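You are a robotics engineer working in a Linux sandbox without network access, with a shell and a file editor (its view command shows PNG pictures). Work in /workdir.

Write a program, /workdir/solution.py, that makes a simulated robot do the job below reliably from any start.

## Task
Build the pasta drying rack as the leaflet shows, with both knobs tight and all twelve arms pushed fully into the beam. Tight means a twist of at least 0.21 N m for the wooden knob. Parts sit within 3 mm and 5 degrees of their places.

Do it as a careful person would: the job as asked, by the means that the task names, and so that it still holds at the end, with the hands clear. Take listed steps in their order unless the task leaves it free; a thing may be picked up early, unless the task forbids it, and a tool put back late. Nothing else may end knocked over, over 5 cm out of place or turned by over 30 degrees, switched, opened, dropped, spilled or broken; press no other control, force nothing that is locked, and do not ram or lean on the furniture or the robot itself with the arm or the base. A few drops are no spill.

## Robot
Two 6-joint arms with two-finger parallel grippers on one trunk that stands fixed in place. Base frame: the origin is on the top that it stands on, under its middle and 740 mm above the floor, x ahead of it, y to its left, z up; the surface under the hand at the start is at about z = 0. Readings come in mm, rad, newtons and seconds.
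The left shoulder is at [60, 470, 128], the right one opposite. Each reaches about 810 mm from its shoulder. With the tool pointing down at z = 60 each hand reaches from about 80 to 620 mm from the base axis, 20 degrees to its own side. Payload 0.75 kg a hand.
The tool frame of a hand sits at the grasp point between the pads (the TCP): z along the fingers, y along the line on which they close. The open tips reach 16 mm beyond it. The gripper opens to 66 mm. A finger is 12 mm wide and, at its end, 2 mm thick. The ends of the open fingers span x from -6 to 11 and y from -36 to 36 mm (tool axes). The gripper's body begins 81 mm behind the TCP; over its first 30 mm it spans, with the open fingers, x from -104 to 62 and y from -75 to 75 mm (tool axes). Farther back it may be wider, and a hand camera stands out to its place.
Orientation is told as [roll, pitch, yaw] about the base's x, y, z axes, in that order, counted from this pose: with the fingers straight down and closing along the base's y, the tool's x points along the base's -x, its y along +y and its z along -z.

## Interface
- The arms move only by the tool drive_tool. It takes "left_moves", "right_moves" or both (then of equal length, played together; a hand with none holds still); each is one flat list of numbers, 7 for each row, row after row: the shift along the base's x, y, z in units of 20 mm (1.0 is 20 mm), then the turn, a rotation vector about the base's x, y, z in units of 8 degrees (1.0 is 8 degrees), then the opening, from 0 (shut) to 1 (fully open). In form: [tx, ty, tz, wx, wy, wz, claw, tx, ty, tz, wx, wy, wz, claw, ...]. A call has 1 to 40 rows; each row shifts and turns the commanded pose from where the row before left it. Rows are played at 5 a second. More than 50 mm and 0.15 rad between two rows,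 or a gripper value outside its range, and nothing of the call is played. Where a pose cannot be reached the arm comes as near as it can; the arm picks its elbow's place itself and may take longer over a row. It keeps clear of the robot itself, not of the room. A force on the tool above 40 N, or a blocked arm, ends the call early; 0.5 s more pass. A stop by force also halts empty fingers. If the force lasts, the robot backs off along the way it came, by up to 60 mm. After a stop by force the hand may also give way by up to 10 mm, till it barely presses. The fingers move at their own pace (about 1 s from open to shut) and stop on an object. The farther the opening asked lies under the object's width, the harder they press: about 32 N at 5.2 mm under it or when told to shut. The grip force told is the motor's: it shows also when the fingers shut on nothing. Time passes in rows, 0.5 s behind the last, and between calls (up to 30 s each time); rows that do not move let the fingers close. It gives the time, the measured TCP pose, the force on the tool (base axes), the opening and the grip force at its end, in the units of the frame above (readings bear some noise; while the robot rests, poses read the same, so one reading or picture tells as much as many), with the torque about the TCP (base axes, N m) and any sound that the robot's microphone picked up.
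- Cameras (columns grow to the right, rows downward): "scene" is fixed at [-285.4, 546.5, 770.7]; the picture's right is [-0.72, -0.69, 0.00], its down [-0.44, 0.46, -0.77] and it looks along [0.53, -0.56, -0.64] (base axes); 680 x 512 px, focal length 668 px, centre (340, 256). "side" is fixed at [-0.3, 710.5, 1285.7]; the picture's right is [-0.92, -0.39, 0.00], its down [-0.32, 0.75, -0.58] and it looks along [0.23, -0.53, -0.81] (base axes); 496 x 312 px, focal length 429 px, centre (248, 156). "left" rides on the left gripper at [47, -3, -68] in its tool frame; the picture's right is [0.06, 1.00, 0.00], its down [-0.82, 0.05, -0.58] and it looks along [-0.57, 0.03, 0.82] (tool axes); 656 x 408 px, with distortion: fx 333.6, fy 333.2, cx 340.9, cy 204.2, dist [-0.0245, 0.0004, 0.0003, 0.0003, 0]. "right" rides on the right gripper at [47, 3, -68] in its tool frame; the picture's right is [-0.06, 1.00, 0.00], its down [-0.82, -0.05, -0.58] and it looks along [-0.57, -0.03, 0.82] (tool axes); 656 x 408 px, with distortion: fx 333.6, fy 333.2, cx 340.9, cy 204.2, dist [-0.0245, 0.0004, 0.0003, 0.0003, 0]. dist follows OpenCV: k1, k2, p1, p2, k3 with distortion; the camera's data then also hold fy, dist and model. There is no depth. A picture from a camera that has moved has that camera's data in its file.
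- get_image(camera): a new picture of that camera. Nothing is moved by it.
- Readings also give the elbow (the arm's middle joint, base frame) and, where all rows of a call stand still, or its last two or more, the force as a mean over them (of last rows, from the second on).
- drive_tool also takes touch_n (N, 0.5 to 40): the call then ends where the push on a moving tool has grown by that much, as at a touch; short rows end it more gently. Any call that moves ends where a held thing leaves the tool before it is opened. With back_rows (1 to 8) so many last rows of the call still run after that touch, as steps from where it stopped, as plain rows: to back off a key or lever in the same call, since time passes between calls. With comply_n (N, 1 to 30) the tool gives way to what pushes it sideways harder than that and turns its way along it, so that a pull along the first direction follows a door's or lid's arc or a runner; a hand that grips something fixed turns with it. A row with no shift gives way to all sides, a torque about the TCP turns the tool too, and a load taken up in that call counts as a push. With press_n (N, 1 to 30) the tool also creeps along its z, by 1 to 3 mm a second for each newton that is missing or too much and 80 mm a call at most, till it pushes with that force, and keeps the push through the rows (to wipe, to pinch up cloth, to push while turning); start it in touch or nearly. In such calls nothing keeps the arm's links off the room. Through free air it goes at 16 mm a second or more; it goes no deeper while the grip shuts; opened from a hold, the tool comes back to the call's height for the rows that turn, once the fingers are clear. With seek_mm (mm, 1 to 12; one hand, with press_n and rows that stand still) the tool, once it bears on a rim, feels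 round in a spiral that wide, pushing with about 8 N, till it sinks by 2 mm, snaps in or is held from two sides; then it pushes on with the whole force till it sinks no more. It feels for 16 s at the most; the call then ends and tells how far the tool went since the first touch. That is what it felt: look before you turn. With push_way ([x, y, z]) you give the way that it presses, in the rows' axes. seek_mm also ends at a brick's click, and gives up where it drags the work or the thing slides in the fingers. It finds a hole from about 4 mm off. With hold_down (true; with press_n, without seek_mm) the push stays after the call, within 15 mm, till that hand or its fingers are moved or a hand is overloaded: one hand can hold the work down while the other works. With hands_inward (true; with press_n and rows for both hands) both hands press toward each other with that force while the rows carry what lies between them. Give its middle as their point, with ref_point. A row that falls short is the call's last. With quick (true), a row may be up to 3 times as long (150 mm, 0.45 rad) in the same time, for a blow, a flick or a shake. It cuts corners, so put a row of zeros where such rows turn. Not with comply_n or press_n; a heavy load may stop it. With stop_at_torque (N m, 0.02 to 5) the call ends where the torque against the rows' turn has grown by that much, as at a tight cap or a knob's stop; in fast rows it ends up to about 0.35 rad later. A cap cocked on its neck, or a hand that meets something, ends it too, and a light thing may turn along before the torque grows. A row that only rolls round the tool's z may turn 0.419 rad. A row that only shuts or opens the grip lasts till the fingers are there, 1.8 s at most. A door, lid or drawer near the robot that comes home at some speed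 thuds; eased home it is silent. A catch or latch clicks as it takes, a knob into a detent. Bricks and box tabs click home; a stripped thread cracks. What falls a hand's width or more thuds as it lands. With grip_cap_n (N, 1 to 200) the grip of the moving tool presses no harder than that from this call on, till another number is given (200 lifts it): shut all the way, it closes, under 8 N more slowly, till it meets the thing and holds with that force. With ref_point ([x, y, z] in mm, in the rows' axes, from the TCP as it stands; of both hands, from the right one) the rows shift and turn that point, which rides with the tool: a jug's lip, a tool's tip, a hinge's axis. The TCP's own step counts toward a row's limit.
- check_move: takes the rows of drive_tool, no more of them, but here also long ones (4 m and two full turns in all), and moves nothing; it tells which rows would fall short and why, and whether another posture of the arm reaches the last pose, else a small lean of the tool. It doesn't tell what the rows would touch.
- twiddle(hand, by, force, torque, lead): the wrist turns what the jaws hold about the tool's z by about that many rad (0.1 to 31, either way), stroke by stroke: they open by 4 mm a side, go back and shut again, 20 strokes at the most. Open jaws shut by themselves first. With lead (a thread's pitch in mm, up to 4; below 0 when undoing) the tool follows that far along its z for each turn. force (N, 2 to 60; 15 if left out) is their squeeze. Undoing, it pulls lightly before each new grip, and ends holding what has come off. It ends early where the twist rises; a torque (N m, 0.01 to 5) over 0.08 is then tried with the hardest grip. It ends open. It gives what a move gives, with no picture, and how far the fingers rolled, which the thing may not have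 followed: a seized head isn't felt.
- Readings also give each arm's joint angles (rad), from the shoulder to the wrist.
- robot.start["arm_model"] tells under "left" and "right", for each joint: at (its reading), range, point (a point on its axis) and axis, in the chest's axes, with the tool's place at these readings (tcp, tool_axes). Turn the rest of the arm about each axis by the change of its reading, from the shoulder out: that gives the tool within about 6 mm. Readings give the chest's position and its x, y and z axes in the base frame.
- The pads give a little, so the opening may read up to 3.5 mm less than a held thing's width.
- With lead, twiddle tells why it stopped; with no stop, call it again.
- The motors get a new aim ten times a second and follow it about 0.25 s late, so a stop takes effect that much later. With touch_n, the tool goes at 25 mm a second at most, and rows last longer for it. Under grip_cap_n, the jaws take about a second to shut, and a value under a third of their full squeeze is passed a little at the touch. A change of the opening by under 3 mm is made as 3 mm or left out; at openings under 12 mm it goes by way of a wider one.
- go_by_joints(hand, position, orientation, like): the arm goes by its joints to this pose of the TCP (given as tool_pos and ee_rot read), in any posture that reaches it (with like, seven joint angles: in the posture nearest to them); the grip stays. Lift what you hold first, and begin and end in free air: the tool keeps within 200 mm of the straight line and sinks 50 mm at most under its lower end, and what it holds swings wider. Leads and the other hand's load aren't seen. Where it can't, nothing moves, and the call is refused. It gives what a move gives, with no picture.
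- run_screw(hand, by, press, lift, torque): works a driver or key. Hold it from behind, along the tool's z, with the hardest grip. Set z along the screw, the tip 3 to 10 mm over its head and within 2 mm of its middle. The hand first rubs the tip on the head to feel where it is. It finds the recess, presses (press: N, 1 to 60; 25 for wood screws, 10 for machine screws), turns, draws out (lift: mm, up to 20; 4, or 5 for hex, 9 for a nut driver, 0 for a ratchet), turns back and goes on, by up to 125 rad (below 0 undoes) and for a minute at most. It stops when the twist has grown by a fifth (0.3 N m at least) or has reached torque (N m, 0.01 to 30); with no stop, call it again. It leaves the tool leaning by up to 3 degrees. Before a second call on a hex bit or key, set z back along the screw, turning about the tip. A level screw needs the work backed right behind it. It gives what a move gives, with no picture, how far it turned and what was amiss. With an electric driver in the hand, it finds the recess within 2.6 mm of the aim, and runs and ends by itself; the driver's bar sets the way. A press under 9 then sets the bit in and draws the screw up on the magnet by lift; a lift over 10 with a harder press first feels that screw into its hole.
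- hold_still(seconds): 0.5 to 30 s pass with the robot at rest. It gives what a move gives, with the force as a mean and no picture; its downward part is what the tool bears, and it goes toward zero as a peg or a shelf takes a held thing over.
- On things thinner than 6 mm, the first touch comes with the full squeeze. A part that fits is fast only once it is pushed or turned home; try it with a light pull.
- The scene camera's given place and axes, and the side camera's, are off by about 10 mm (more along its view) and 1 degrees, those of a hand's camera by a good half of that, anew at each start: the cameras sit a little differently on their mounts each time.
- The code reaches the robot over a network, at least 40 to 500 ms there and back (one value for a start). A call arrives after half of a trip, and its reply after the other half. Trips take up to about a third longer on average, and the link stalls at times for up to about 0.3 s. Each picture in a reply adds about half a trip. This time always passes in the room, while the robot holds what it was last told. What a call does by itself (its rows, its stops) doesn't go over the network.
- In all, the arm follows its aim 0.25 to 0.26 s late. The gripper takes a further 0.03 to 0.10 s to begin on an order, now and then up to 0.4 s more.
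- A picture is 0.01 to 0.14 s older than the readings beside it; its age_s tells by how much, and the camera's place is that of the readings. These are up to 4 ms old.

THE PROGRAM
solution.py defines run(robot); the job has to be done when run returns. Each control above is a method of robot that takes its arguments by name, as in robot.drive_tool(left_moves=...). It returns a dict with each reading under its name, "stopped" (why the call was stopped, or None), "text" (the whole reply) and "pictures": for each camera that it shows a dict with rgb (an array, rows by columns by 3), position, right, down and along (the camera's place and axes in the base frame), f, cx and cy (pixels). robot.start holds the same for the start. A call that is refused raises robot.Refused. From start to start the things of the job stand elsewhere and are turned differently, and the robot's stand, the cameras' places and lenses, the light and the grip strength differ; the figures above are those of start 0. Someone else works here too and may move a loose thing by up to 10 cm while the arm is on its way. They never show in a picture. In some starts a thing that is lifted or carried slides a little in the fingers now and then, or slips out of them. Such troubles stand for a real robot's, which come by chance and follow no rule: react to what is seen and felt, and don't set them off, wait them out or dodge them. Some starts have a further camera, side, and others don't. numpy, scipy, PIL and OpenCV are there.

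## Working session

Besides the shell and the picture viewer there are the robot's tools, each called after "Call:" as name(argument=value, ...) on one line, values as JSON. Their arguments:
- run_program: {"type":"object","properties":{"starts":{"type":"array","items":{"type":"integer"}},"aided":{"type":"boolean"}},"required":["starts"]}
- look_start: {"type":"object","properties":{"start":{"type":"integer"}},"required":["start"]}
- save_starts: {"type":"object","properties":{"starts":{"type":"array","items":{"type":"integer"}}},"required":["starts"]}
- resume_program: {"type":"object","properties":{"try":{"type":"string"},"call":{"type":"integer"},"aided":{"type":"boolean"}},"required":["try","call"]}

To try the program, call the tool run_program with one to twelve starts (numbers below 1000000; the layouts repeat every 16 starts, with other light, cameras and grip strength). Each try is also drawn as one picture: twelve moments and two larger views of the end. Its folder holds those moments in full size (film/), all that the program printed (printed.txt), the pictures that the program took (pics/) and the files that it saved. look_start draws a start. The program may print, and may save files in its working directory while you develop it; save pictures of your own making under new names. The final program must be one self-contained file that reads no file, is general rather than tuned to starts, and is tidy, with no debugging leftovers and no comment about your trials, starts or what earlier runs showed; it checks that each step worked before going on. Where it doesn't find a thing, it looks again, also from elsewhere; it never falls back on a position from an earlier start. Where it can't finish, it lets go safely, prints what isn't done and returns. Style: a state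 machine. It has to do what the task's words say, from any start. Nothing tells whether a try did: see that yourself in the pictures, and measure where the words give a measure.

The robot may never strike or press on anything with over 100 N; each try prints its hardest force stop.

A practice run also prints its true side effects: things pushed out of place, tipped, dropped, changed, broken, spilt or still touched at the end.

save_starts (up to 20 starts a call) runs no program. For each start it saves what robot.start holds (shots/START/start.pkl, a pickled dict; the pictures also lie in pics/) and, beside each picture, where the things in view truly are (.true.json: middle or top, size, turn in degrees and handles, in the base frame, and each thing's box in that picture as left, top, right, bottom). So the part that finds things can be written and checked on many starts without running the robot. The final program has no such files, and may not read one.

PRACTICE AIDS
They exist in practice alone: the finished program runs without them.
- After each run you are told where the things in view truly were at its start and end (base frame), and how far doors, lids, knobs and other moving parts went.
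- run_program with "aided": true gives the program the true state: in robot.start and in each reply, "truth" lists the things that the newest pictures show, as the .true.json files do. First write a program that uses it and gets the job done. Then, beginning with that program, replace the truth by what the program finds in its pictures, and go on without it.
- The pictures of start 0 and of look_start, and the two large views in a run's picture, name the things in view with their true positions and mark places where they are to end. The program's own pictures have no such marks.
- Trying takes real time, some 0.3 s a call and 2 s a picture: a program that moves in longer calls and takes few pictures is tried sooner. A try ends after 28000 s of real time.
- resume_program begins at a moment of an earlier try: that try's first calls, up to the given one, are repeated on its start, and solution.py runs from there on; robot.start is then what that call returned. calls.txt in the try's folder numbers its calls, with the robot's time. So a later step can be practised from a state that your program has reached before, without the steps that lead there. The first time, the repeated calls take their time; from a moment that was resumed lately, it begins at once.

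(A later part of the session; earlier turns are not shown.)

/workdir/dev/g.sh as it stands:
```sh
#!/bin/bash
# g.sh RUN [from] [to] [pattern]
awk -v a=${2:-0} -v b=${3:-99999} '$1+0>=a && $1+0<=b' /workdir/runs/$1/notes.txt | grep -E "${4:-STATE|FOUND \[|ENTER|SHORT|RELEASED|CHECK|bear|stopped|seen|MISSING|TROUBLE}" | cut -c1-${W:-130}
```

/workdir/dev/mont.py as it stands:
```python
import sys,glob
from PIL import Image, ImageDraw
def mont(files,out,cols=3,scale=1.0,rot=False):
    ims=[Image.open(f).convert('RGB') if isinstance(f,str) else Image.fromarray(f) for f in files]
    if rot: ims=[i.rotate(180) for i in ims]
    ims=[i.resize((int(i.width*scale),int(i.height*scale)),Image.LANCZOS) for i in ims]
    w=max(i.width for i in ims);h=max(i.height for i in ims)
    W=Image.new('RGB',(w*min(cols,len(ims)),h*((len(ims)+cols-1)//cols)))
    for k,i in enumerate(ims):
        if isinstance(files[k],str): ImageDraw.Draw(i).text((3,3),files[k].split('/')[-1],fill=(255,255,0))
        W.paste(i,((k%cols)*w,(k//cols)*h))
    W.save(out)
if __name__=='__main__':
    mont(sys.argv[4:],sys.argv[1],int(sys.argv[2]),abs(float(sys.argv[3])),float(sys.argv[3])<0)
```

View /workdir/runs/051_start73/film.png

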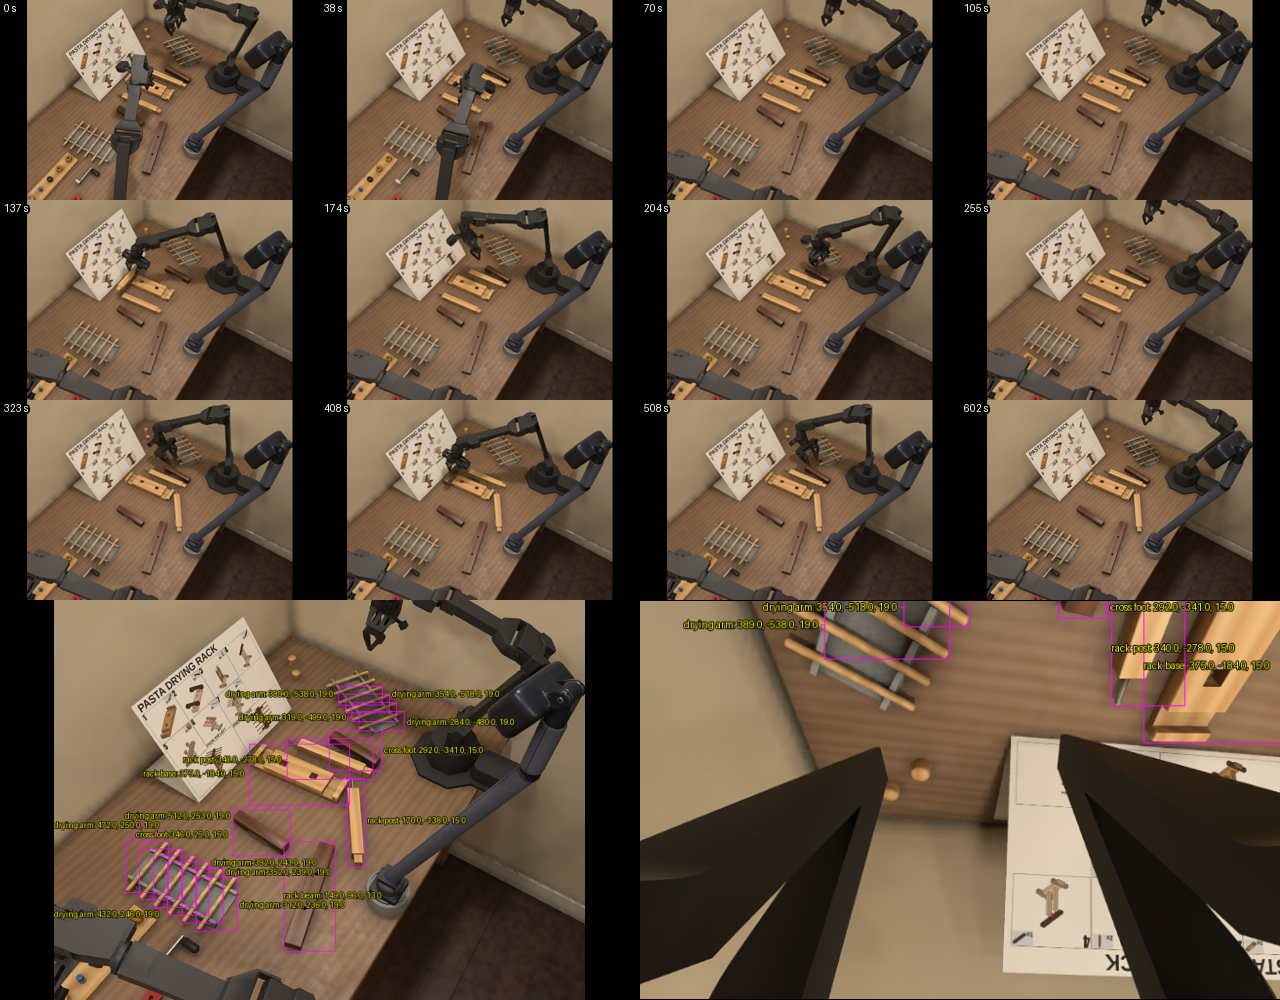

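```bash
cd /workdir && cat src/h_sight.py
```

```text
from g_room import *  # dev


# ---------------------------------------------------------------- finding and following parts in pictures

SIZES = {'base': (270, 70, 30), 'beam': (270, 40, 26), 'post': (215, 30, 30), 'foot': (160, 30, 30),
         'arm': (150, 10, 24), 'knob': (25, 25, 22)}
DARK_KINDS = ('foot', 'beam')
RESTS = {'base': [shift(z=15)],
         'beam': [shift(z=13), pose(rx(np.pi / 2), (0, 0, 20))],
         'post': [shift(8, 0, 15), pose(rz(np.pi), (-8, 0, 15))],
         'foot': [pose(rx(k * np.pi / 2), (0, 0, 15)) for k in range(4)],
         'arm': [shift(z=19), shift(z=5)],
         'knob': [shift(z=11), *(pose(rz(k * np.pi / 8) @ ry(np.pi / 2), 14 * EZ) for k in range(16)), pose(rx(np.pi), 17 * EZ)]}
FINGER_MASK = np.array([(8.7, 0, 15.9), (8.7, 1.8, 15.9), (18, 22.5, -30.4), (18, 70, -30.4), (-23.5, 70, -44.4),
                        (-23.5, 6.1, -44.4), (-1.5, 0, 15.9)])
FIT_NOISE = spread(0.15, 0.08)
CELL = 2.5   # mm, of the maps that show the table from above


def flat(T, mm, degrees):
    """The covariance, in its own axes, of a thing at T that may have slid and turned on the table."""
    return turned(spread((mm, mm, 0.01), (0.001, 0.001, degrees)), T[:3, :3])


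def propped(T):
    """The covariance, in its own axes, of a long thing at T that may lie on or against something."""
    lift, tip = np.r_[7 * T[2, :3], 0, 0, 0], np.r_[0, 0, 0, 5 * DEG * np.cross(T[2, :3], EX)]
    return np.outer(lift, lift) + np.outer(tip, tip)


def lies(kind, T, tumbled):
    """The poses in which a part may lie at a place T of the table, and the freedom that it has in each."""
    if not tumbled:
        return [(T @ rest, 0.0) for rest in RESTS[kind][:2 if kind == 'post' else 1]]
    if kind in ('knob', 'base'):
        return [(T @ rest, 0.0) for rest in RESTS[kind]]
    rolls = (0,) if kind == 'arm' else (0, -28, 28)
    props = [np.eye(4)] + [pose(ry(pitch * DEG) @ rx(roll * DEG), 20 * EZ) for pitch in (0, -12, 12) for roll in rolls]
    poses = [T @ shift(*rest[:3, 3]) @ prop @ pose(rest[:3, :3]) for rest in RESTS[kind] for prop in props]
    return [(each, propped(each) + spread(0, (7, 0, 0))) for each in poses]


class Sight(View):
    """A picture together with what is known of the room."""

    def __init__(self, room, name, picture):
        super().__init__(picture)
        self.room, self.belief, self.camera = room, room.belief, room.cameras[name]
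        self.name = name  # dev
        self.tones = None
        mask = np.zeros((self.h, self.w), np.uint8)
        back = inv(self.camera.world)
        balls = [(np.linspace((0, 0, 20), (-180, 0, 585), 30), np.r_[50, 45, 40, np.full(27, 30)])]
        for hand in room.hands:
            if hand.camera is self.camera:
                for side in (-1, 1):
                    corners = apply(inv(self.camera.T), (FINGER_MASK + (0, hand.gap / 2, 0)) * (1, side, 1))
                    cv2.fillPoly(mask, [np.round(self.project(corners)).astype(np.int32)], 1)
            else:
                (centres,), radii = hand.balls(hand.q[None], hand.gap)
                balls.append((centres, radii))
        for centres, radii in balls:
            for centre, radius in zip(apply(back, centres), radii):
                if centre[2] > radius:
                    across = unit(np.cross(centre, EX))
                    rim = [centre + 1.05 * radius * rmat(a * unit(centre)) @ across for a in np.arange(10) * np.pi / 5]
                    cv2.fillConvexPoly(mask, np.round(self.project(np.array(rim))).astype(np.int32), 1)
        self.hidden = cv2.dilate(mask, np.ones((7, 7))) > 0

    # -- following what is known

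    def screens(self, shape, T, part=None):
        """The other parts that may hide some of a shape at T."""
        camera = self.camera.world
        points = apply(T, outline_points(shape, inv(T)[:3, 3], self.f, 10.0)[0])
        backs = [(other.shape, inv(other.world) @ camera) for other in self.room.parts if other is not part]
        return [(other, back) for other, back in backs if blocked(other, back[:3, 3], apply(back, points), -6).any()]

    def share(self, shape, T, part=None):
        """How many points of the shape's outline show, and what share of all that is."""
        eye = inv(T)[:3, 3]
        whole = np.count_nonzero(~blocked(shape, eye, outline_points(shape, eye, self.f)[0]))
        count = Outline(self, shape, T).count and Outline(self, shape, T, self.screens(shape, T, part)).count
        return count, count / max(whole, 1)

    def follow(self, part, doubt=None):
        """Takes in where a known part shows. True if it is there, False if not, None if the picture can't tell.

        `doubt` is a node and a covariance: how that node may have moved since it was last seen."""
        T, J = self.belief.relative(self.camera, part)
        count, share = self.share(part.shape, T, part)
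        if count < 12 or (count < 24 and share < 0.5):
            return None
        covariance, screens = J @ self.belief.P @ J.T + 4 * FIT_NOISE, self.screens(part.shape, T, part)
        noise = self.noise(part.kind, T)
        fit = match(self, part.shape, T, covariance, screens)
        steady = fit.proven(0.5) and self.belief.surprise(self.camera, part, fit, noise) < 30
        wider = None  # dev
        if doubt is not None and (share > 0.25 or doubt[0].parent is not None):
            node, moved = doubt
            wider = match(self, part.shape, T, covariance + J[:, node.index] @ moved @ J[:, node.index].T, screens)
            if wider.proven(0.6) and (not steady or (wider.score > fit.score + 0.03
                                                     and self.belief.surprise(self.camera, part, wider, noise) > 25)):
                self.belief.loosen(node, moved)
                fit, steady = wider, True
        note('follow', self, part, fit, T, steady, fit is not None and doubt is not None and fit is wider)  # dev
        if not steady:
            return False if share > 0.3 and not fit.proven(0.5) else None
        self.belief.measure(self.camera, part, fit, noise)
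        part.fit = fit
        if part.seat is None:
            part.sense += self.sense(part.kind, fit.T, screens)
            note('  sense', part.sense) if part.kind == 'post' else None  # dev
        return bool(part.sense > 0)

    def sense(self, kind, T, screens=()):
        """How much better the picture bears out the ends of a post at T than those of one that lies the other way."""
        if kind != 'post':
            return SURE
        outlines = [Outline(self, SHAPES[kind], T @ pose(rz(turn)), screens) for turn in (0, np.pi)]
        this, other = ((self.bears_out(each) - 0.6) @ (np.abs(each.points[:, 0]) > 104) if each.count else 0 for each in outlines)
        return this - other

    def noise(self, kind, T):
        """The errors that all edges of a fitted shape share."""
        ray = T[:3, :3].T @ T[:3, 3]
        blur = 0.3 * norm(ray) / self.f
        covariance, scale = FIT_NOISE + spread(blur, 0), (0.2 + blur) / SIZES.get(kind, [40])[0]
        if kind == 'leaflet':
            covariance = spread(3, 2)
        covariance[:3, :3] += np.outer(ray, ray) * scale ** 2
        return covariance

    def follow_all(self, parts):
        """Follows the parts, those that show best first."""
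        back = inv(self.camera.world)
        ranked = sorted(parts, key=lambda part: -Outline(self, part.shape, back @ part.world).count)
        return {part: self.follow(part) for part in ranked}

    def follow_fingers(self, hand):
        """Takes in where the fingers show to their own camera."""
        hidden, self.hidden = self.hidden, np.zeros_like(self.hidden)
        T, covariance = self.belief.predict(hand.camera, hand.tool)
        fit = match(self, finger_shape(hand.gap), T, covariance + FIT_NOISE)
        self.hidden, self.maps = hidden, {}
        note('fingers', self, hand, fit, T)  # dev
        if fit.support > 0.7:
            self.belief.measure(hand.camera, hand.tool, fit, spread(0.3, 0.2))

    # -- finding what is not known

    def from_above(self, image, x, y, z):
        """The image's values at points of the room, and whether each of them shows."""
        points = apply(inv(self.camera.world), np.stack(np.broadcast_arrays(x, y, z), -1))
        pixels = self.project(points).astype(np.float32)
        shown = self.shows(pixels.reshape(-1, 2), 1).reshape(pixels.shape[:-1]) & (points[..., 2] > 30)
        return cv2.remap(image, pixels, None, cv2.INTER_LINEAR), shown

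    def tone(self):
        """Each pixel's lightness, warmth and yellowness, compared with the table's."""
        if self.tones is None:
            colours = cv2.GaussianBlur(self.smooth, (0, 0), 0.8) + 1
            samples, shown = self.from_above(colours, *np.mgrid[0:620:6, -600:330:6], 0)
            samples = samples[shown] if shown.sum() > 50 else colours[~self.hidden]
            redness = samples[:, 0] / samples[:, 1]
            relative = colours / np.median(samples[redness > 0.88 * np.percentile(redness, 70)], 0)
            light = relative.mean(2)
            self.tones = np.log(light), relative @ [1, 0, -1] / (light + 0.15), relative @ [-0.62, 1, -0.38] / (light + 0.15)
        return self.tones

    def likeness(self, kind):
        """How much each pixel looks like the wood of this kind of part, from 0 to 1."""
        light, warmth, yellow = self.tone()
        if kind in DARK_KINDS:
            image = np.clip(-yellow / 0.045, -0.3, 1.2)
        else:
            image = (np.clip(yellow / 0.025, -0.5, 1.2) + np.clip(light / 0.45, -0.2, 1)) / 2
        return np.where((warmth > -0.3) & (np.abs(yellow) < 0.2), image, 0).astype(np.float32)

    def silhouette(self, shape, T):
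        mask = np.zeros((self.h, self.w), np.uint8)
        points = apply(T, outline_points(shape, inv(T)[:3, 3], self.f)[0])
        points = points[points[:, 2] > 30]
        if len(points) > 2:
            cv2.fillConvexPoly(mask, cv2.convexHull(np.round(self.project(points)).astype(np.int32)), 1)
        return mask

    def unexplained(self, kind, parts):
        """The likeness of all but these parts and the leaflet."""
        image, back = self.likeness(kind), inv(self.camera.world)
        for part in parts + [self.room.leaflet] * (self.room.leaflet is not None):
            image[cv2.dilate(self.silhouette(part.shape, back @ part.world), np.ones((3, 3))) > 0] = 0
        return image

    def filled(self, kind, T, image):
        """The share of a part at T that has the colour it should."""
        pixels = self.project(apply(T, SHAPES[kind].balls()[:, :3]))
        u, v = np.round(pixels[self.shows(pixels)]).astype(int).T
        return float((cv2.blur(image, (3, 3))[v, u] > 0.25).mean()) if len(u) else 0.0

    def runs_on(self, kind, T, image):
        """Whether the colour of an arm at T goes on past one of its ends: then it truly lies nearer."""
        pixels = self.project(apply(T, np.outer([-80, -66, 80, 66], EX)))
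        values = cv2.remap(cv2.blur(image, (3, 3)), pixels[None].astype(np.float32), None, cv2.INTER_LINEAR)[0]
        return kind == 'arm' and any(values[::2] > np.maximum(0.7 * values[1::2], 0.25))

    def stands_out(self, kind, T, image):
        """Whether a part at T is as light and warm as its wood, and little round it has its colour too."""
        light, warmth, _ = self.tone()
        inside, warm = self.silhouette(SHAPES[kind], T), warmth > (-0.2 if kind in DARK_KINDS else -0.04)
        ring = (cv2.dilate(inside, np.ones((11, 11))) > cv2.dilate(inside, np.ones((7, 7)))) & ~self.hidden
        inside = (inside > 0) & ~self.hidden
        spill = (cv2.blur(image * warm, (3, 3))[ring] > 0.55 * np.median(image[inside])).mean()
        lighter = np.median(light[inside]) - np.median(light[ring])
        self.stats = 'warm %.2f spill %.2f lighter %.2f' % (warm[inside].mean(), spill, lighter)  # dev
        return warm[inside].mean() > 0.5 and spill < (0.1 if kind == 'knob' else 0.25) and (kind in DARK_KINDS or lighter > 0)

    def find_walls(self):
        """The table ends where its redness does, a little short of the walls."""
        redness = np.log((self.smooth[..., 0] + 4) / (self.smooth[..., 1] + 4))
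        behind = 620 if self.room.leaflet is None else self.room.leaflet.place[0] + 100
        for wall, (x, y) in (('back_wall', np.mgrid[behind:950:2, -600:400:6]),
                             ('right_wall', np.mgrid[-540:-880:-2, 100:640:4][::-1])):
            values, shown = self.from_above(redness, x, y, 0)
            values = cv2.blur(values, (1, 7))
            drop = (np.clip(values[:-8] - values[8:], -0.15, 0.15) * (shown[:-8] & shown[8:])).mean(1)
            if drop.max() > 0.008:
                setattr(self.room, wall, float((x if wall == 'back_wall' else y)[min(np.argmax(drop) + 9, len(x) - 1), 0]))

    def find_leaflet(self):
        """The white sheet that leans behind the kit."""
        light, warmth, _ = self.tone()
        white = ((light > 0.3) & (warmth < -0.28)).astype(np.float32)
        x, y = (v.reshape(-1, 1) for v in np.mgrid[350:750:8, -500:250:8])
        across, up = (v.ravel() for v in np.meshgrid([-235, -195, -100, 0, 100, 195, 235], [-0.1, 0.04, 0.3, 0.6, 0.95, 1.1]))
        inside = (np.abs(across) < 210) & (up > 0) & (up < 1)
        values, shown = self.from_above(white, x + 148.5 * up, y + across, 257 * up + 0 * x)
        votes = ((values - 0.5) * shown) @ np.where(inside, 1.0, -1.0)
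        best = np.argmax(votes)
        T = shift(x[best, 0], y[best, 0])
        fit = self.try_pose('leaflet', T, flat(T, 12, 3))
        if fit.support > 0.55:
            self.room.leaflet = self.enter('leaflet', fit, T)

    def candidates(self, kind, image, most):
        """Poses on the table at which a patch of the part's size and tone shows."""
        room, (length, width, height) = self.room, SIZES[kind]
        x, y = np.mgrid[-40:room.back_wall + 20:CELL, room.right_wall - 30:room.left_bound + 60:CELL]
        values, shown = self.from_above(image, x, y, height - 6)
        values, middle = values * shown, np.array([x.mean(), y.mean()])
        size = int(np.hypot(*values.shape))
        inner = [int(v / CELL / 2) * 2 + 1 for v in (width, length)]
        outer = [v + 8 for v in inner]
        found = []
        for angle in np.arange(-np.pi / 2, np.pi / 2, np.pi if kind == 'knob' else 5 * DEG):
            R = rz(angle)[:2, :2]
            warp = np.column_stack([R[::-1, ::-1], ((np.array(values.shape) - 1) / 2 - R @ [size / 2, size / 2])[::-1]])
            chart = cv2.warpAffine(values, warp, (size, size), flags=cv2.INTER_LINEAR | cv2.WARP_INVERSE_MAP)
            score = (cv2.blur(chart, inner) - cv2.blur(chart, outer)) / (1 - np.prod(inner) / np.prod(outer))
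            body, aside = cv2.blur(chart, inner), inner[0] + 2
            score = np.minimum(score, 1.5 * (body - np.maximum(np.roll(body, aside, 1), np.roll(body, -aside, 1))))
            for i, j in zip(*np.nonzero((score > 0.25) & (score == cv2.dilate(score, np.ones((9, 9)))))):
                found.append((score[i, j], pose(rz(angle), (*(middle + R @ [i - size / 2, j - size / 2] * CELL), 0))))
        kept = []
        for _, T in sorted(found, key=lambda each: -each[0]):
            if len(kept) < most and all((np.abs(between(K, T)[:2]) > (0.6 * length, width + 8)).any() for K in kept):
                kept.append(T)
        return kept

    def try_pose(self, kind, T, freedom):
        """Fits a part that shows near where it would if it rested at T."""
        camera, doubt = self.belief.predict(None, self.camera)
        seen = inv(camera) @ T
        tilt = np.sqrt(np.trace(doubt[3:, 3:]) / 3)
        ray = seen[:3, :3].T @ seen[:3, 3]
        covariance = freedom + spread(0.2, tilt / DEG)
        covariance[:3, :3] += np.outer(ray, ray) * tilt ** 2
        return match(self, SHAPES[kind], seen, covariance, self.screens(SHAPES[kind], seen))

    def enter(self, kind, fit, rest, freedom=0.0):
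        """Makes a newly found part known. But for the given freedom, it lies as high and as level as the pose `rest`."""
        covariance = flat(rest, 60, 0.1 if kind == 'knob' and abs(rest[2, 2]) > 0.5 else 20) + spread(0.15, 0.05) + freedom
        part = self.belief.add(Part(kind, rest, None), covariance)
        self.belief.measure(self.camera, part, fit, self.noise(kind, fit.T))
        return part

    def discover(self, kinds, tumbled=False):
        """Looks for the parts of these kinds that are not known yet. What has tumbled may lie on other parts."""
        room = self.room
        for kind in filter(room.missing, kinds):
            image = self.unexplained(kind, [part for part in room.parts
                                            if not tumbled or (part.kind in DARK_KINDS) == (kind in DARK_KINDS)])
            guesses = [lies(kind, T, tumbled) for T in self.candidates(kind, image, room.missing(kind) + 3)]
            upright = [[(T, 0.0)] for T in room.last_seen.get(kind, ()) if abs(T[2, 0]) > 0.9]
            for choices in guesses + upright:
                fit, *lie = self.best_lie(kind, choices, 5, 2.5, image)
                note('candidate', self, kind, fit, lie[0], image)  # dev
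                if self.convincing(kind, fit, image) and self.stands_out(kind, fit.T, image):
                    self.admit(kind, fit, *lie)
            if tumbled and kind == 'post' and room.missing(kind) and not room.missing('base'):
                self.discover_on_base(kind)

    def discover_on_base(self, kind):
        """Looks for a part that has fallen on the rack's base, from which only its edges tell it."""
        image = self.unexplained(kind, self.room.all(kind))
        rests = [self.room.base.world @ pose(rz(turn * DEG), (x, 0, 30)) for x in (-60, 0, 60) for turn in range(0, 360, 20)]
        fit, *lie = self.best_lie(kind, [(rest, 0.3 * propped(rest)) for rest in rests], 25, 8, image)
        note('candidate', self, kind, fit, lie[0], image)  # dev
        if self.convincing(kind, fit, image):
            self.admit(kind, fit, *lie)

    def best_lie(self, kind, choices, mm, degrees, image):
        """The best fit of a part near any of these poses, each with its freedom; and that pose and freedom."""
        def merit(fit):
            return (fit.score + 0.1 * np.sign(self.sense(kind, fit.T)) - self.runs_on(kind, fit.T, image)
                    - (self.filled(kind, fit.T, image) < 0.3))

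        return max(((self.try_pose(kind, rest, flat(rest, mm, degrees) + freedom), rest, freedom) for rest, freedom in choices),
                   key=lambda each: merit(each[0]))

    def convincing(self, kind, fit, image):
        """Whether a fit has the edges and the colour of a part, where nothing else is."""
        centres = apply(self.camera.world @ fit.T, SHAPES[kind].balls()[:, :3])
        self.stats = ''  # dev
        return (fit.support > 0.8 and self.filled(kind, fit.T, self.likeness(kind)) > 0.8 and self.filled(kind, fit.T, image) > 0.55
                and Solids((part.shape, part.world) for part in self.room.parts).distance(centres, 0.0) > 0)

    def admit(self, kind, fit, rest, freedom):
        """Makes a part known if it shows beyond doubt. Else its place is to be looked at once more."""
        share = self.share(SHAPES[kind], fit.T)[1]
        enough = 0.65 if len(fit.ends) == 2 and fit.proven(0.9, 0.7) else 0.85
        whole = share > enough and fit.proven(0.75, 0.25) and (kind != 'foot' or len(fit.ends) == 2)   # not half a beam
        note('  sense found', self.sense(kind, fit.T), whole) if kind == 'post' else None  # dev
        if whole and self.room.missing(kind) and self.sense(kind, fit.T) >= SURE:
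            self.room.parts.append(self.enter(kind, fit, rest, freedom))
        elif share > 0.4:
            self.room.glimpse(kind, apply(self.camera.world @ fit.T, np.outer([-0.5, 0.5], SIZES[kind][0] * EX)))
```

```bash
cd /workdir && W=170 dev/g.sh 051_start73 42 57 . ; ls runs/051_start73/v00[45]*; grep -E "TROUBLE" runs/051_start73/notes.txt
```

```text
42 picture right
42   fingers right n171 s0.94 [0.0 -0.0 0.0 | -0.0 0.0 -0.0]
42   follow right arm 15 n92 s1.00 p1.00 e1.00 ok  [0.1 0.1 -0.2 | 0.0 -0.0 0.0] chi 0
42   follow right arm 16 n92 s1.00 p1.00 e1.00 ok  [0.2 0.1 0.1 | 0.0 -0.0 0.0] chi 0
42   follow right arm 17 n59 s1.00 p1.00 e1.00 ok  [0.1 0.1 -0.1 | -0.0 0.0 -0.1] chi 1
42   follow right foot 12 n45 s0.94 p0.96 e1.00 ok  [0.1 0.2 -0.3 | -0.2 -0.1 0.2] chi 9
42   follow right arm 14 n33 s0.96 p0.94 e1.00 ok  [-0.2 -0.0 -0.4 | -0.0 0.0 -0.0] chi 3
42   follow right knob 19 n16 s0.94 p1.00 e9.00 ok  [-0.3 0.1 0.2 | 0.0 0.0 0.0] chi 1
42   candidate right arm [ 449. -615.   19.] s0.97 p0.98 fill 1.00 warm 0.99 spill 0.00 lighter 0.28 share 1.00 FOUND
42 STATE choose foot 0
42 STATE fetch foot 0
43 drive_tool {'right_moves': 13} t112.1 p[356.3, -278.1, 104.5] F[2.8, 0.3, 4.4] M[-0.19, 0.15, 0.06] gap65.9 
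43   residual right [ 0.1  -0.57  0.2  -0.08 -0.01  0.31] [ 1.  1.  1.  1. -1.  1.] [0.56 0.07 1.91 0.04 1.18 0.51]
44 picture right
44   follow right base 24 n218 s0.95 p0.93 e0.95 ok  [-0.8 -1.0 2.1 | -0.1 -0.1 -0.3] chi 11
44   follow right foot 12 n89 s0.93 p0.82 e0.84 ok  [0.1 -0.3 -0.6 | 0.0 -0.0 -0.2] chi 4
44   follow right foot 11 n104 s0.97 p0.90 e1.00 ok  [-0.7 0.0 0.1 | -0.0 0.1 0.2] chi 15
45 drive_tool {'right_moves': 4} t113.8 p[353.5, -280.0, 69.3] F[1.5, 0.2, 3.9] M[-0.16, 0.19, 0.05] gap48.0 
45   residual right [ 0.09 -0.1  -0.1  -0.13  0.15  0.13] [ 1.    1.    1.    0.89 -1.    1.  ] [0.56 0.11 1.99 0.04 1.05 0.52]
45   settle right [0.8 0.2 -1.3 | -0.2 0.2 0.2]
46 picture right
46   follow right base 24 n126 s0.92 p0.87 e0.95 ok  [0.4 -0.4 0.7 | 0.0 0.1 -0.1] chi 4
46   follow right foot 12 n96 s0.91 p0.91 e1.00 ok  [0.1 -0.1 -0.5 | -0.0 0.0 -0.1] chi 3
46   follow right foot 11 n106 s0.98 p1.00 e1.00 ok  [-0.4 0.0 0.3 | -0.0 0.1 0.1] chi 11
47 drive_tool {'right_moves': 5} t115.7 p[353.5, -280.4, 40.3] F[1.8, 0.7, 4.6] M[-0.21, 0.21, 0.05] gap48.0 
47   residual right [-0.01 -0.03 -0.2  -0.03  0.1  -0.1 ] [ 0.38  1.    1.    1.   -1.    0.3 ] [0.56 0.16 2.03 0.04 0.96 0.52]
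48 picture right
48   follow right foot 12 n73 s0.95 p0.90 e9.00 ok  [0.7 -0.6 -0.2 | -0.0 0.0 -0.0] chi 4
48   follow right base 24 n72 s0.92 p0.96 e0.83 ok  [0.0 -0.4 0.1 | 0.1 -0.2 0.2] chi 13
48   follow right foot 11 n103 s1.00 p1.00 e1.00 ok  [-0.3 0.4 0.3 | -0.0 0.1 0.0] chi 6
48   settle right [1.1 -0.2 -2.0 | 0.1 -0.2 0.2]
49 drive_tool {'right_moves': 1} t116.8 p[355.0, -282.2, 38.5] F[0.3, 0.6, 4.0] M[-0.2, 0.16, 0.01] gap48.0 
49   residual right [ 0.25 -0.07 -0.07 -0.01 -0.3  -0.05] [-1.    1.    1.    1.   -1.   -0.76] [0.55 0.17 2.03 0.04 0.96 0.51]
49   settle right [-0.2 1.9 -0.4 | 0.2 -0.3 0.2]
50 drive_tool {'right_moves': 1} t117.6 p[354.6, -279.9, 37.3] F[3.0, 2.0, 3.3] M[-0.15, 0.2, 0.06] gap48.0 
50   residual right [ 0.15 -0.15 -0.16  0.02 -0.03  0.03] [ 1.    0.84  1.    1.   -1.   -0.55] [0.56 0.17 2.03 0.04 0.95 0.51]
50   settle right [0.0 -0.5 0.8 | -0.0 0.1 -0.2]
51 drive_tool {'right_moves': 1} t118.8 p[354.5, -279.8, 37.2] F[0.1, -0.5, 3.6] M[0.02, 0.01, 0.04] gap29.4 
52 drive_tool {'right_moves': 6} t120.5 p[354.6, -278.0, 95.7] F[1.6, 0.0, -8.6] M[0.23, -0.21, -0.02] gap29.4 
52   residual right [-0.07 -0.44  0.04 -0.03 -0.    0.15] [ 0.38 -1.   -1.    0.85  1.   -0.51] [0.56 0.08 1.93 0.04 1.14 0.51]
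52 STATE insert foot 0
53 drive_tool {'right_moves': 14} t124.0 p[474.1, -183.7, 85.1] F[-7.9, -5.5, -1.6] M[-0.22, 0.21, 0.02] gap29.4 
53   residual right [-0.03 -0.15 -0.28  0.01  0.1   0.  ] [ 1.  1. -1. -1. -1.  1.] [ 0.61  0.42  1.47 -0.    1.03  2.16]
54 drive_tool {'left_moves': 24} t129.6 p[346.9, -169.5, 78.5] F[-0.1, 3.4, 3.6] M[0.1, 0.1, 0.07] gap65.9 
54   residual left [ 0.25  0.5  -0.85 -1.16 -0.04  1.26] [-1.  1.  1.  1. -1. -1.] [-1.18  0.81  1.05  0.31  0.4  -0.15]
55 picture left
55   follow left foot 12 n20 s0.82 p0.75 e9.00 ok  [0.4 -2.7 0.2 | -0.1 -0.7 -0.5] chi 17
55   follow left post 23 n27 s0.28 p0.00 e0.00 NO  [-0.3 -0.9 -0.2 | 0.0 0.1 0.1] chi 1
55   follow left base 24 n295 s0.40 p0.20 e0.32 NO  [0.8 0.2 -1.1 | -0.4 -0.2 -0.4] chi 10
55   follow left foot 11 n113 s0.43 p0.35 e0.13 NO  [3.6 -3.4 -0.1 | 0.7 -0.2 0.6] chi 11
56 picture right
56   follow right base 24 n82 s0.99 p1.00 e1.00 ok  [-0.4 0.5 1.5 | 0.1 0.0 -0.0] chi 4
56   follow right foot 11 n87 s0.93 p0.90 e1.00 ok  [-0.6 0.1 0.9 | 0.1 0.1 -0.1] chi 3
56   seen [0.4 -0.2 28.3 | -5.0 12.1 -0.2]
56 TROUBLE the foot is not where it should be
56 STATE recover foot 0
57 drive_tool {'left_moves': 26} t136.3 p[313.8, 532.4, 308.1] F[1.8, 0.2, 5.5] M[-0.13, 0.22, -0.04] gap65.9 
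57   residual left [ 0.61 -0.26 -0.24 -0.13  0.3   0.33] [ 1.  1.  1. -1. -1. -1.] [ 0.24 -0.45  1.75  0.    1.59 -0.01]
runs/051_start73/v0042_right.jpg
runs/051_start73/v0044_right.jpg
runs/051_start73/v0046_right.jpg
runs/051_start73/v0048_right.jpg
runs/051_start73/v0055_left.jpg
runs/051_start73/v0056_right.jpg
56 TROUBLE the foot is not where it should be
96 TROUBLE the foot is not where it should be
144 TROUBLE the foot is not where it should be
172 TROUBLE the foot is not where it should be
202 TROUBLE the foot is not where it should be
230 TROUBLE the foot is not where it should be
260 TROUBLE the foot is not where it should be
292 TROUBLE the foot is not where it should be
```

```bash
cd /workdir && W=150 dev/g.sh 051_start73 0 22 'follow|fingers|candidate.*FOUND|residual left' | grep -E "left|scene" | cut -c1-120; python3 dev/mont.py tmp/m.png 2 0.7 runs/051_start73/v0055_left.jpg runs/051_start73/v0000_left.jpg $(ls runs/051_start73/v001*left.jpg | head -2)
```

```text
0   candidate scene beam [175. 109.  13.] s1.00 p1.00 fill 1.00 warm 0.91 spill 0.00 lighter -0.08 share 0.92 FOUND
0   candidate scene post [ 366. -271.   15.] s0.97 p0.98 fill 1.00 warm 1.00 spill 0.00 lighter 0.47 share 0.59 FOUND
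0   candidate scene foot [ 334. -327.   15.] s0.98 p0.97 fill 1.00 warm 1.00 spill 0.00 lighter -0.42 share 1.00 FOUND
11   fingers left n150 s1.00 [0.1 1.0 13.7 | -0.2 -0.1 0.4]
12   residual left [-0.1  -0.38  0.13 -0.19  0.02 -0.11] [ 1. -1.  1. -1. -1. -1.] [-0.9   0.65  0.69 -0.4   1.79 -1.32]
13   fingers left n148 s1.00 [-0.0 -0.0 0.1 | -0.0 -0.1 0.1]
13   follow left beam 10 n84 s0.74 p0.75 e9.00 ok  [11.4 -36.0 20.0 | -1.0 -3.4 -6.5] chi 24
13   candidate left post [407. -15.  15.] s0.98 p0.91 fill 1.00 warm 0.91 spill 0.00 lighter 0.35 share 0.38 FOUND
14   residual left [ 0.15 -0.58 -1.35 -0.12  0.92  0.55] [-1.    1.    0.32  1.    1.    1.  ] [-1.26  0.67  0.71  0.37 
15   fingers left n150 s0.98 [0.0 0.0 0.0 | -0.0 -0.0 0.0]
15   follow left beam 10 n134 s0.94 p0.96 e1.00 NO  [0.2 -6.2 -16.5 | 1.9 2.5 -1.2] chi 37
15   candidate left post [401. -24.  15.] s0.94 p0.93 fill 1.00 warm 0.99 spill 0.00 lighter 0.45 share 0.77 FOUND
15   candidate left post [ 409. -114.   15.] s0.84 p0.84 fill 1.00 warm 1.00 spill 0.14 lighter 0.46 share 0.35 FOUND
16   residual left [-0.03  0.49 -1.15 -0.02  0.86  0.24] [ 1. -1.  1. -1.  1. -1.] [-0.86  0.37  0.93  0.29  2.01  1.32]
17   fingers left n150 s0.99 [0.0 0.0 0.0 | 0.0 -0.0 0.0]
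17   follow left beam 10 n115 s1.00 p1.00 e1.00 NO  [-10.6 -8.1 -19.7 | 0.8 4.6 -1.6] chi 46
17   candidate left post [389.  -1.  15.] s1.00 p1.00 fill 1.00 warm 1.00 spill 0.00 lighter 0.36 share 0.80 FOUND
17   candidate left arm [342. 278.  19.] s0.99 p1.00 fill 1.00 warm 0.92 spill 0.00 lighter 0.21 share 1.00 FOUND
17   candidate left arm [380. 277.  19.] s1.00 p1.00 fill 1.00 warm 0.96 spill 0.00 lighter 0.31 share 0.93 FOUND
17   candidate left arm [419. 289.  19.] s0.98 p1.00 fill 1.00 warm 0.94 spill 0.00 lighter 0.25 share 0.83 FOUND
17   candidate left arm [498. 301.  19.] s1.00 p1.00 fill 1.00 warm 0.93 spill 0.00 lighter 0.23 share 0.57 FOUND
17   candidate left arm [458. 295.  19.] s1.00 p1.00 fill 1.00 warm 0.94 spill 0.00 lighter 0.20 share 0.69 FOUND
18   residual left [-0.04  0.13 -0.98  0.08  1.13  0.16] [ 1.  1. -1.  1. -1.  1.] [-0.7   0.56  0.72  0.41  1.61  1.74]
19   fingers left n150 s0.96 [0.0 0.0 0.0 | 0.1 0.0 0.0]
19   candidate left arm [535. 322.  19.] s0.99 p1.00 fill 1.00 warm 0.98 spill 0.00 lighter 0.24 share 0.96 FOUND
19   candidate left arm [496. 315.  19.] s1.00 p1.00 fill 1.00 warm 0.98 spill 0.00 lighter 0.31 share 0.63 FOUND
20   residual left [ 0.37 -0.25  0.18 -0.1  -0.22  0.23] [-1. -1.  1. -1.  1. -1.] [-1.38  0.25  1.16 -0.17  2.1  -0.24]
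21   fingers left n150 s0.89 [0.0 0.0 0.0 | 0.0 0.0 0.0]
21   follow left beam 10 n222 s0.87 p0.84 e0.00 ok  [3.9 -7.3 -2.3 | -0.0 0.5 -1.2] chi 15
21   follow left arm 20 n37 s0.94 p0.97 e9.00 ok  [1.9 9.6 2.9 | 0.1 1.0 -1.1] chi 18
21   candidate left post [392. -31.  15.] s0.97 p0.99 fill 1.00 warm 0.97 spill 0.00 lighter 0.28 share 0.76 FOUND
22   residual left [ 0.02  0.21 -0.12 -0.11 -0.13 -0.29] [ 1. -1.  1.  1. -1.  1.] [ 0.25 -0.45  1.75  0.    1.6   0.01]Traceback (most recent call last):
  File "/workdir/dev/mont.py", line 14, in <module>
    mont(sys.argv[4:],sys.argv[1],int(sys.argv[2]),abs(float(sys.argv[3])),float(sys.argv[3])<0)
    ~~~~^^^^^^^^^^^^^^^^^^^^^^^^^^^^^^^^^^^^^^^^^^^^^^^^^^^^^^^^^^^^^^^^^^^^^^^^^^^^^^^^^^^^^^^^
  File "/workdir/dev/mont.py", line 4, in mont
    ims=[Image.open(f).convert('RGB') if isinstance(f,str) else Image.fromarray(f) for f in files]
         ~~~~~~~~~~^^^
    fp = builtins.open(filename, "rb")
FileNotFoundError: [Errno 2] No such file or directory: 'runs/051_start73/v0000_left.jpg'
```

View /workdir/tmp/m.png

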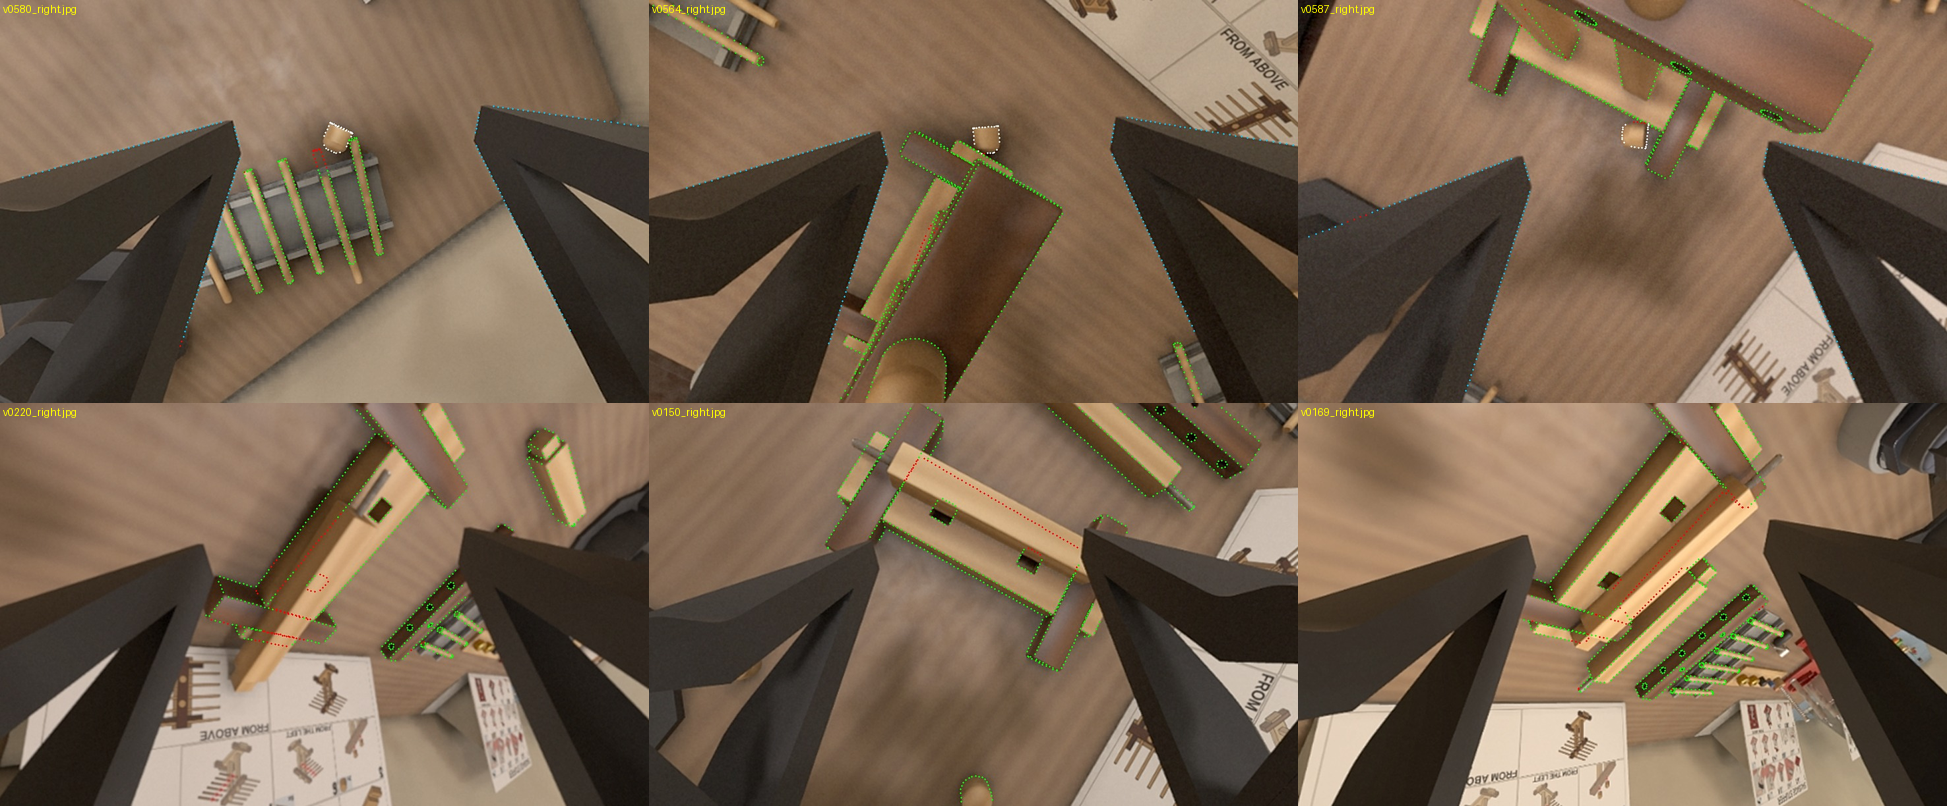

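```bash
cd /workdir && python3 dev/mont.py tmp/m.png 2 0.7 runs/051_start73/v0013_left.jpg runs/051_start73/v0015_left.jpg runs/051_start73/v0021_left.jpg runs/051_start73/v0055_left.jpg; W=130 dev/g.sh 051_start73 0 42 'follow|candidate.*FOUND' | grep -v -E "left|scene| arm " | cut -c1-120
```

```text
2   follow right foot 11 n63 s0.96 p1.00 e1.00 ok  [3.9 48.6 2.4 | -0.2 0.2 6.8] chi 13
2   candidate right base [ 377. -198.   15.] s0.99 p0.99 fill 0.90 warm 0.98 spill 0.00 lighter 0.24 share 0.64 FOUND
2   candidate right post [384. -73.  15.] s0.98 p0.99 fill 1.00 warm 0.96 spill 0.00 lighter 0.49 share 0.80 FOUND
4   follow right foot 11 n129 s0.89 p0.84 e0.00 ok  [-3.0 5.4 -4.1 | 1.4 1.3 -0.6] chi 9
4   candidate right post [357. -85.  15.] s0.99 p1.00 fill 1.00 warm 0.94 spill 0.00 lighter 0.48 share 0.52 FOUND
4   candidate right foot [ 288. -354.   15.] s0.95 p0.91 fill 1.00 warm 1.00 spill 0.00 lighter -0.40 share 1.00 FOUND
6   follow right foot 12 n121 s0.97 p0.90 e1.00 ok  [4.9 -10.1 -1.1 | -0.7 1.4 -1.2] chi 15
6   follow right foot 11 n112 s0.82 p0.88 e0.12 ok  [-1.9 -1.3 -0.7 | -0.9 -0.1 -0.3] chi 26
6   follow right beam 10 n23 s0.35 p0.00 e0.00 NO  [-3.8 -0.4 2.0 | -0.0 0.1 0.0] chi 3
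6   candidate right base [ 384. -203.   15.] s0.99 p0.99 fill 0.96 warm 1.00 spill 0.00 lighter 0.58 share 0.62 FOUND
8   follow right foot 11 n113 s0.89 p0.78 e0.00 ok  [1.1 -2.0 1.4 | -0.2 -0.5 0.6] chi 6
8   follow right foot 12 n114 s0.96 p0.99 e1.00 ok  [1.7 -1.4 1.3 | -0.1 0.2 0.1] chi 7
8   candidate right knob [ 661. -606.   11.] s0.96 p0.95 fill 1.00 warm 1.00 spill 0.09 lighter 0.21 share 0.88 FOUND
10   follow right foot 11 n40 s0.84 p0.70 e0.79 ok  [1.2 0.6 1.2 | 0.2 -0.0 -0.0] chi 11
10   follow right knob 18 n29 s0.99 p1.00 e9.00 ok  [1.0 0.2 -0.3 | -0.0 0.1 -0.0] chi 2
10   candidate right knob [ 609. -548.   11.] s0.97 p1.00 fill 1.00 warm 1.00 spill 0.07 lighter 0.48 share 1.00 FOUND
24   follow right beam 10 n40 s0.46 p0.14 e0.13 NO  [-0.5 -3.3 0.1 | 0.1 0.1 0.8] chi 3
24   candidate right base [ 397. -216.   15.] s0.99 p0.99 fill 0.81 warm 1.00 spill 0.00 lighter 0.52 share 0.49 FOUND
24   candidate right post [383. -91.  15.] s0.98 p0.99 fill 1.00 warm 0.96 spill 0.00 lighter 0.31 share 1.00 FOUND
26   follow right post 23 n171 s0.98 p0.98 e0.92 ok  [-0.1 -0.8 -0.2 | 0.0 0.2 0.0] chi 5
26   follow right foot 11 n105 s0.92 p0.85 e1.00 ok  [-1.5 -1.0 0.1 | -0.2 0.1 0.1] chi 5
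26   follow right foot 12 n73 s0.97 p1.00 e1.00 ok  [0.6 0.1 -0.2 | -0.0 0.0 -0.0] chi 4
26   follow right beam 10 n47 s0.44 p0.00 e0.00 NO  [2.9 0.1 -0.4 | 0.0 -0.0 -0.2] chi 3
26   candidate right base [ 395. -214.   15.] s0.99 p1.00 fill 0.89 warm 1.00 spill 0.00 lighter 0.44 share 0.99 FOUND
42   follow right foot 12 n45 s0.94 p0.96 e1.00 ok  [0.1 0.2 -0.3 | -0.2 -0.1 0.2] chi 9
42   follow right knob 19 n16 s0.94 p1.00 e9.00 ok  [-0.3 0.1 0.2 | 0.0 0.0 0.0] chi 1
```

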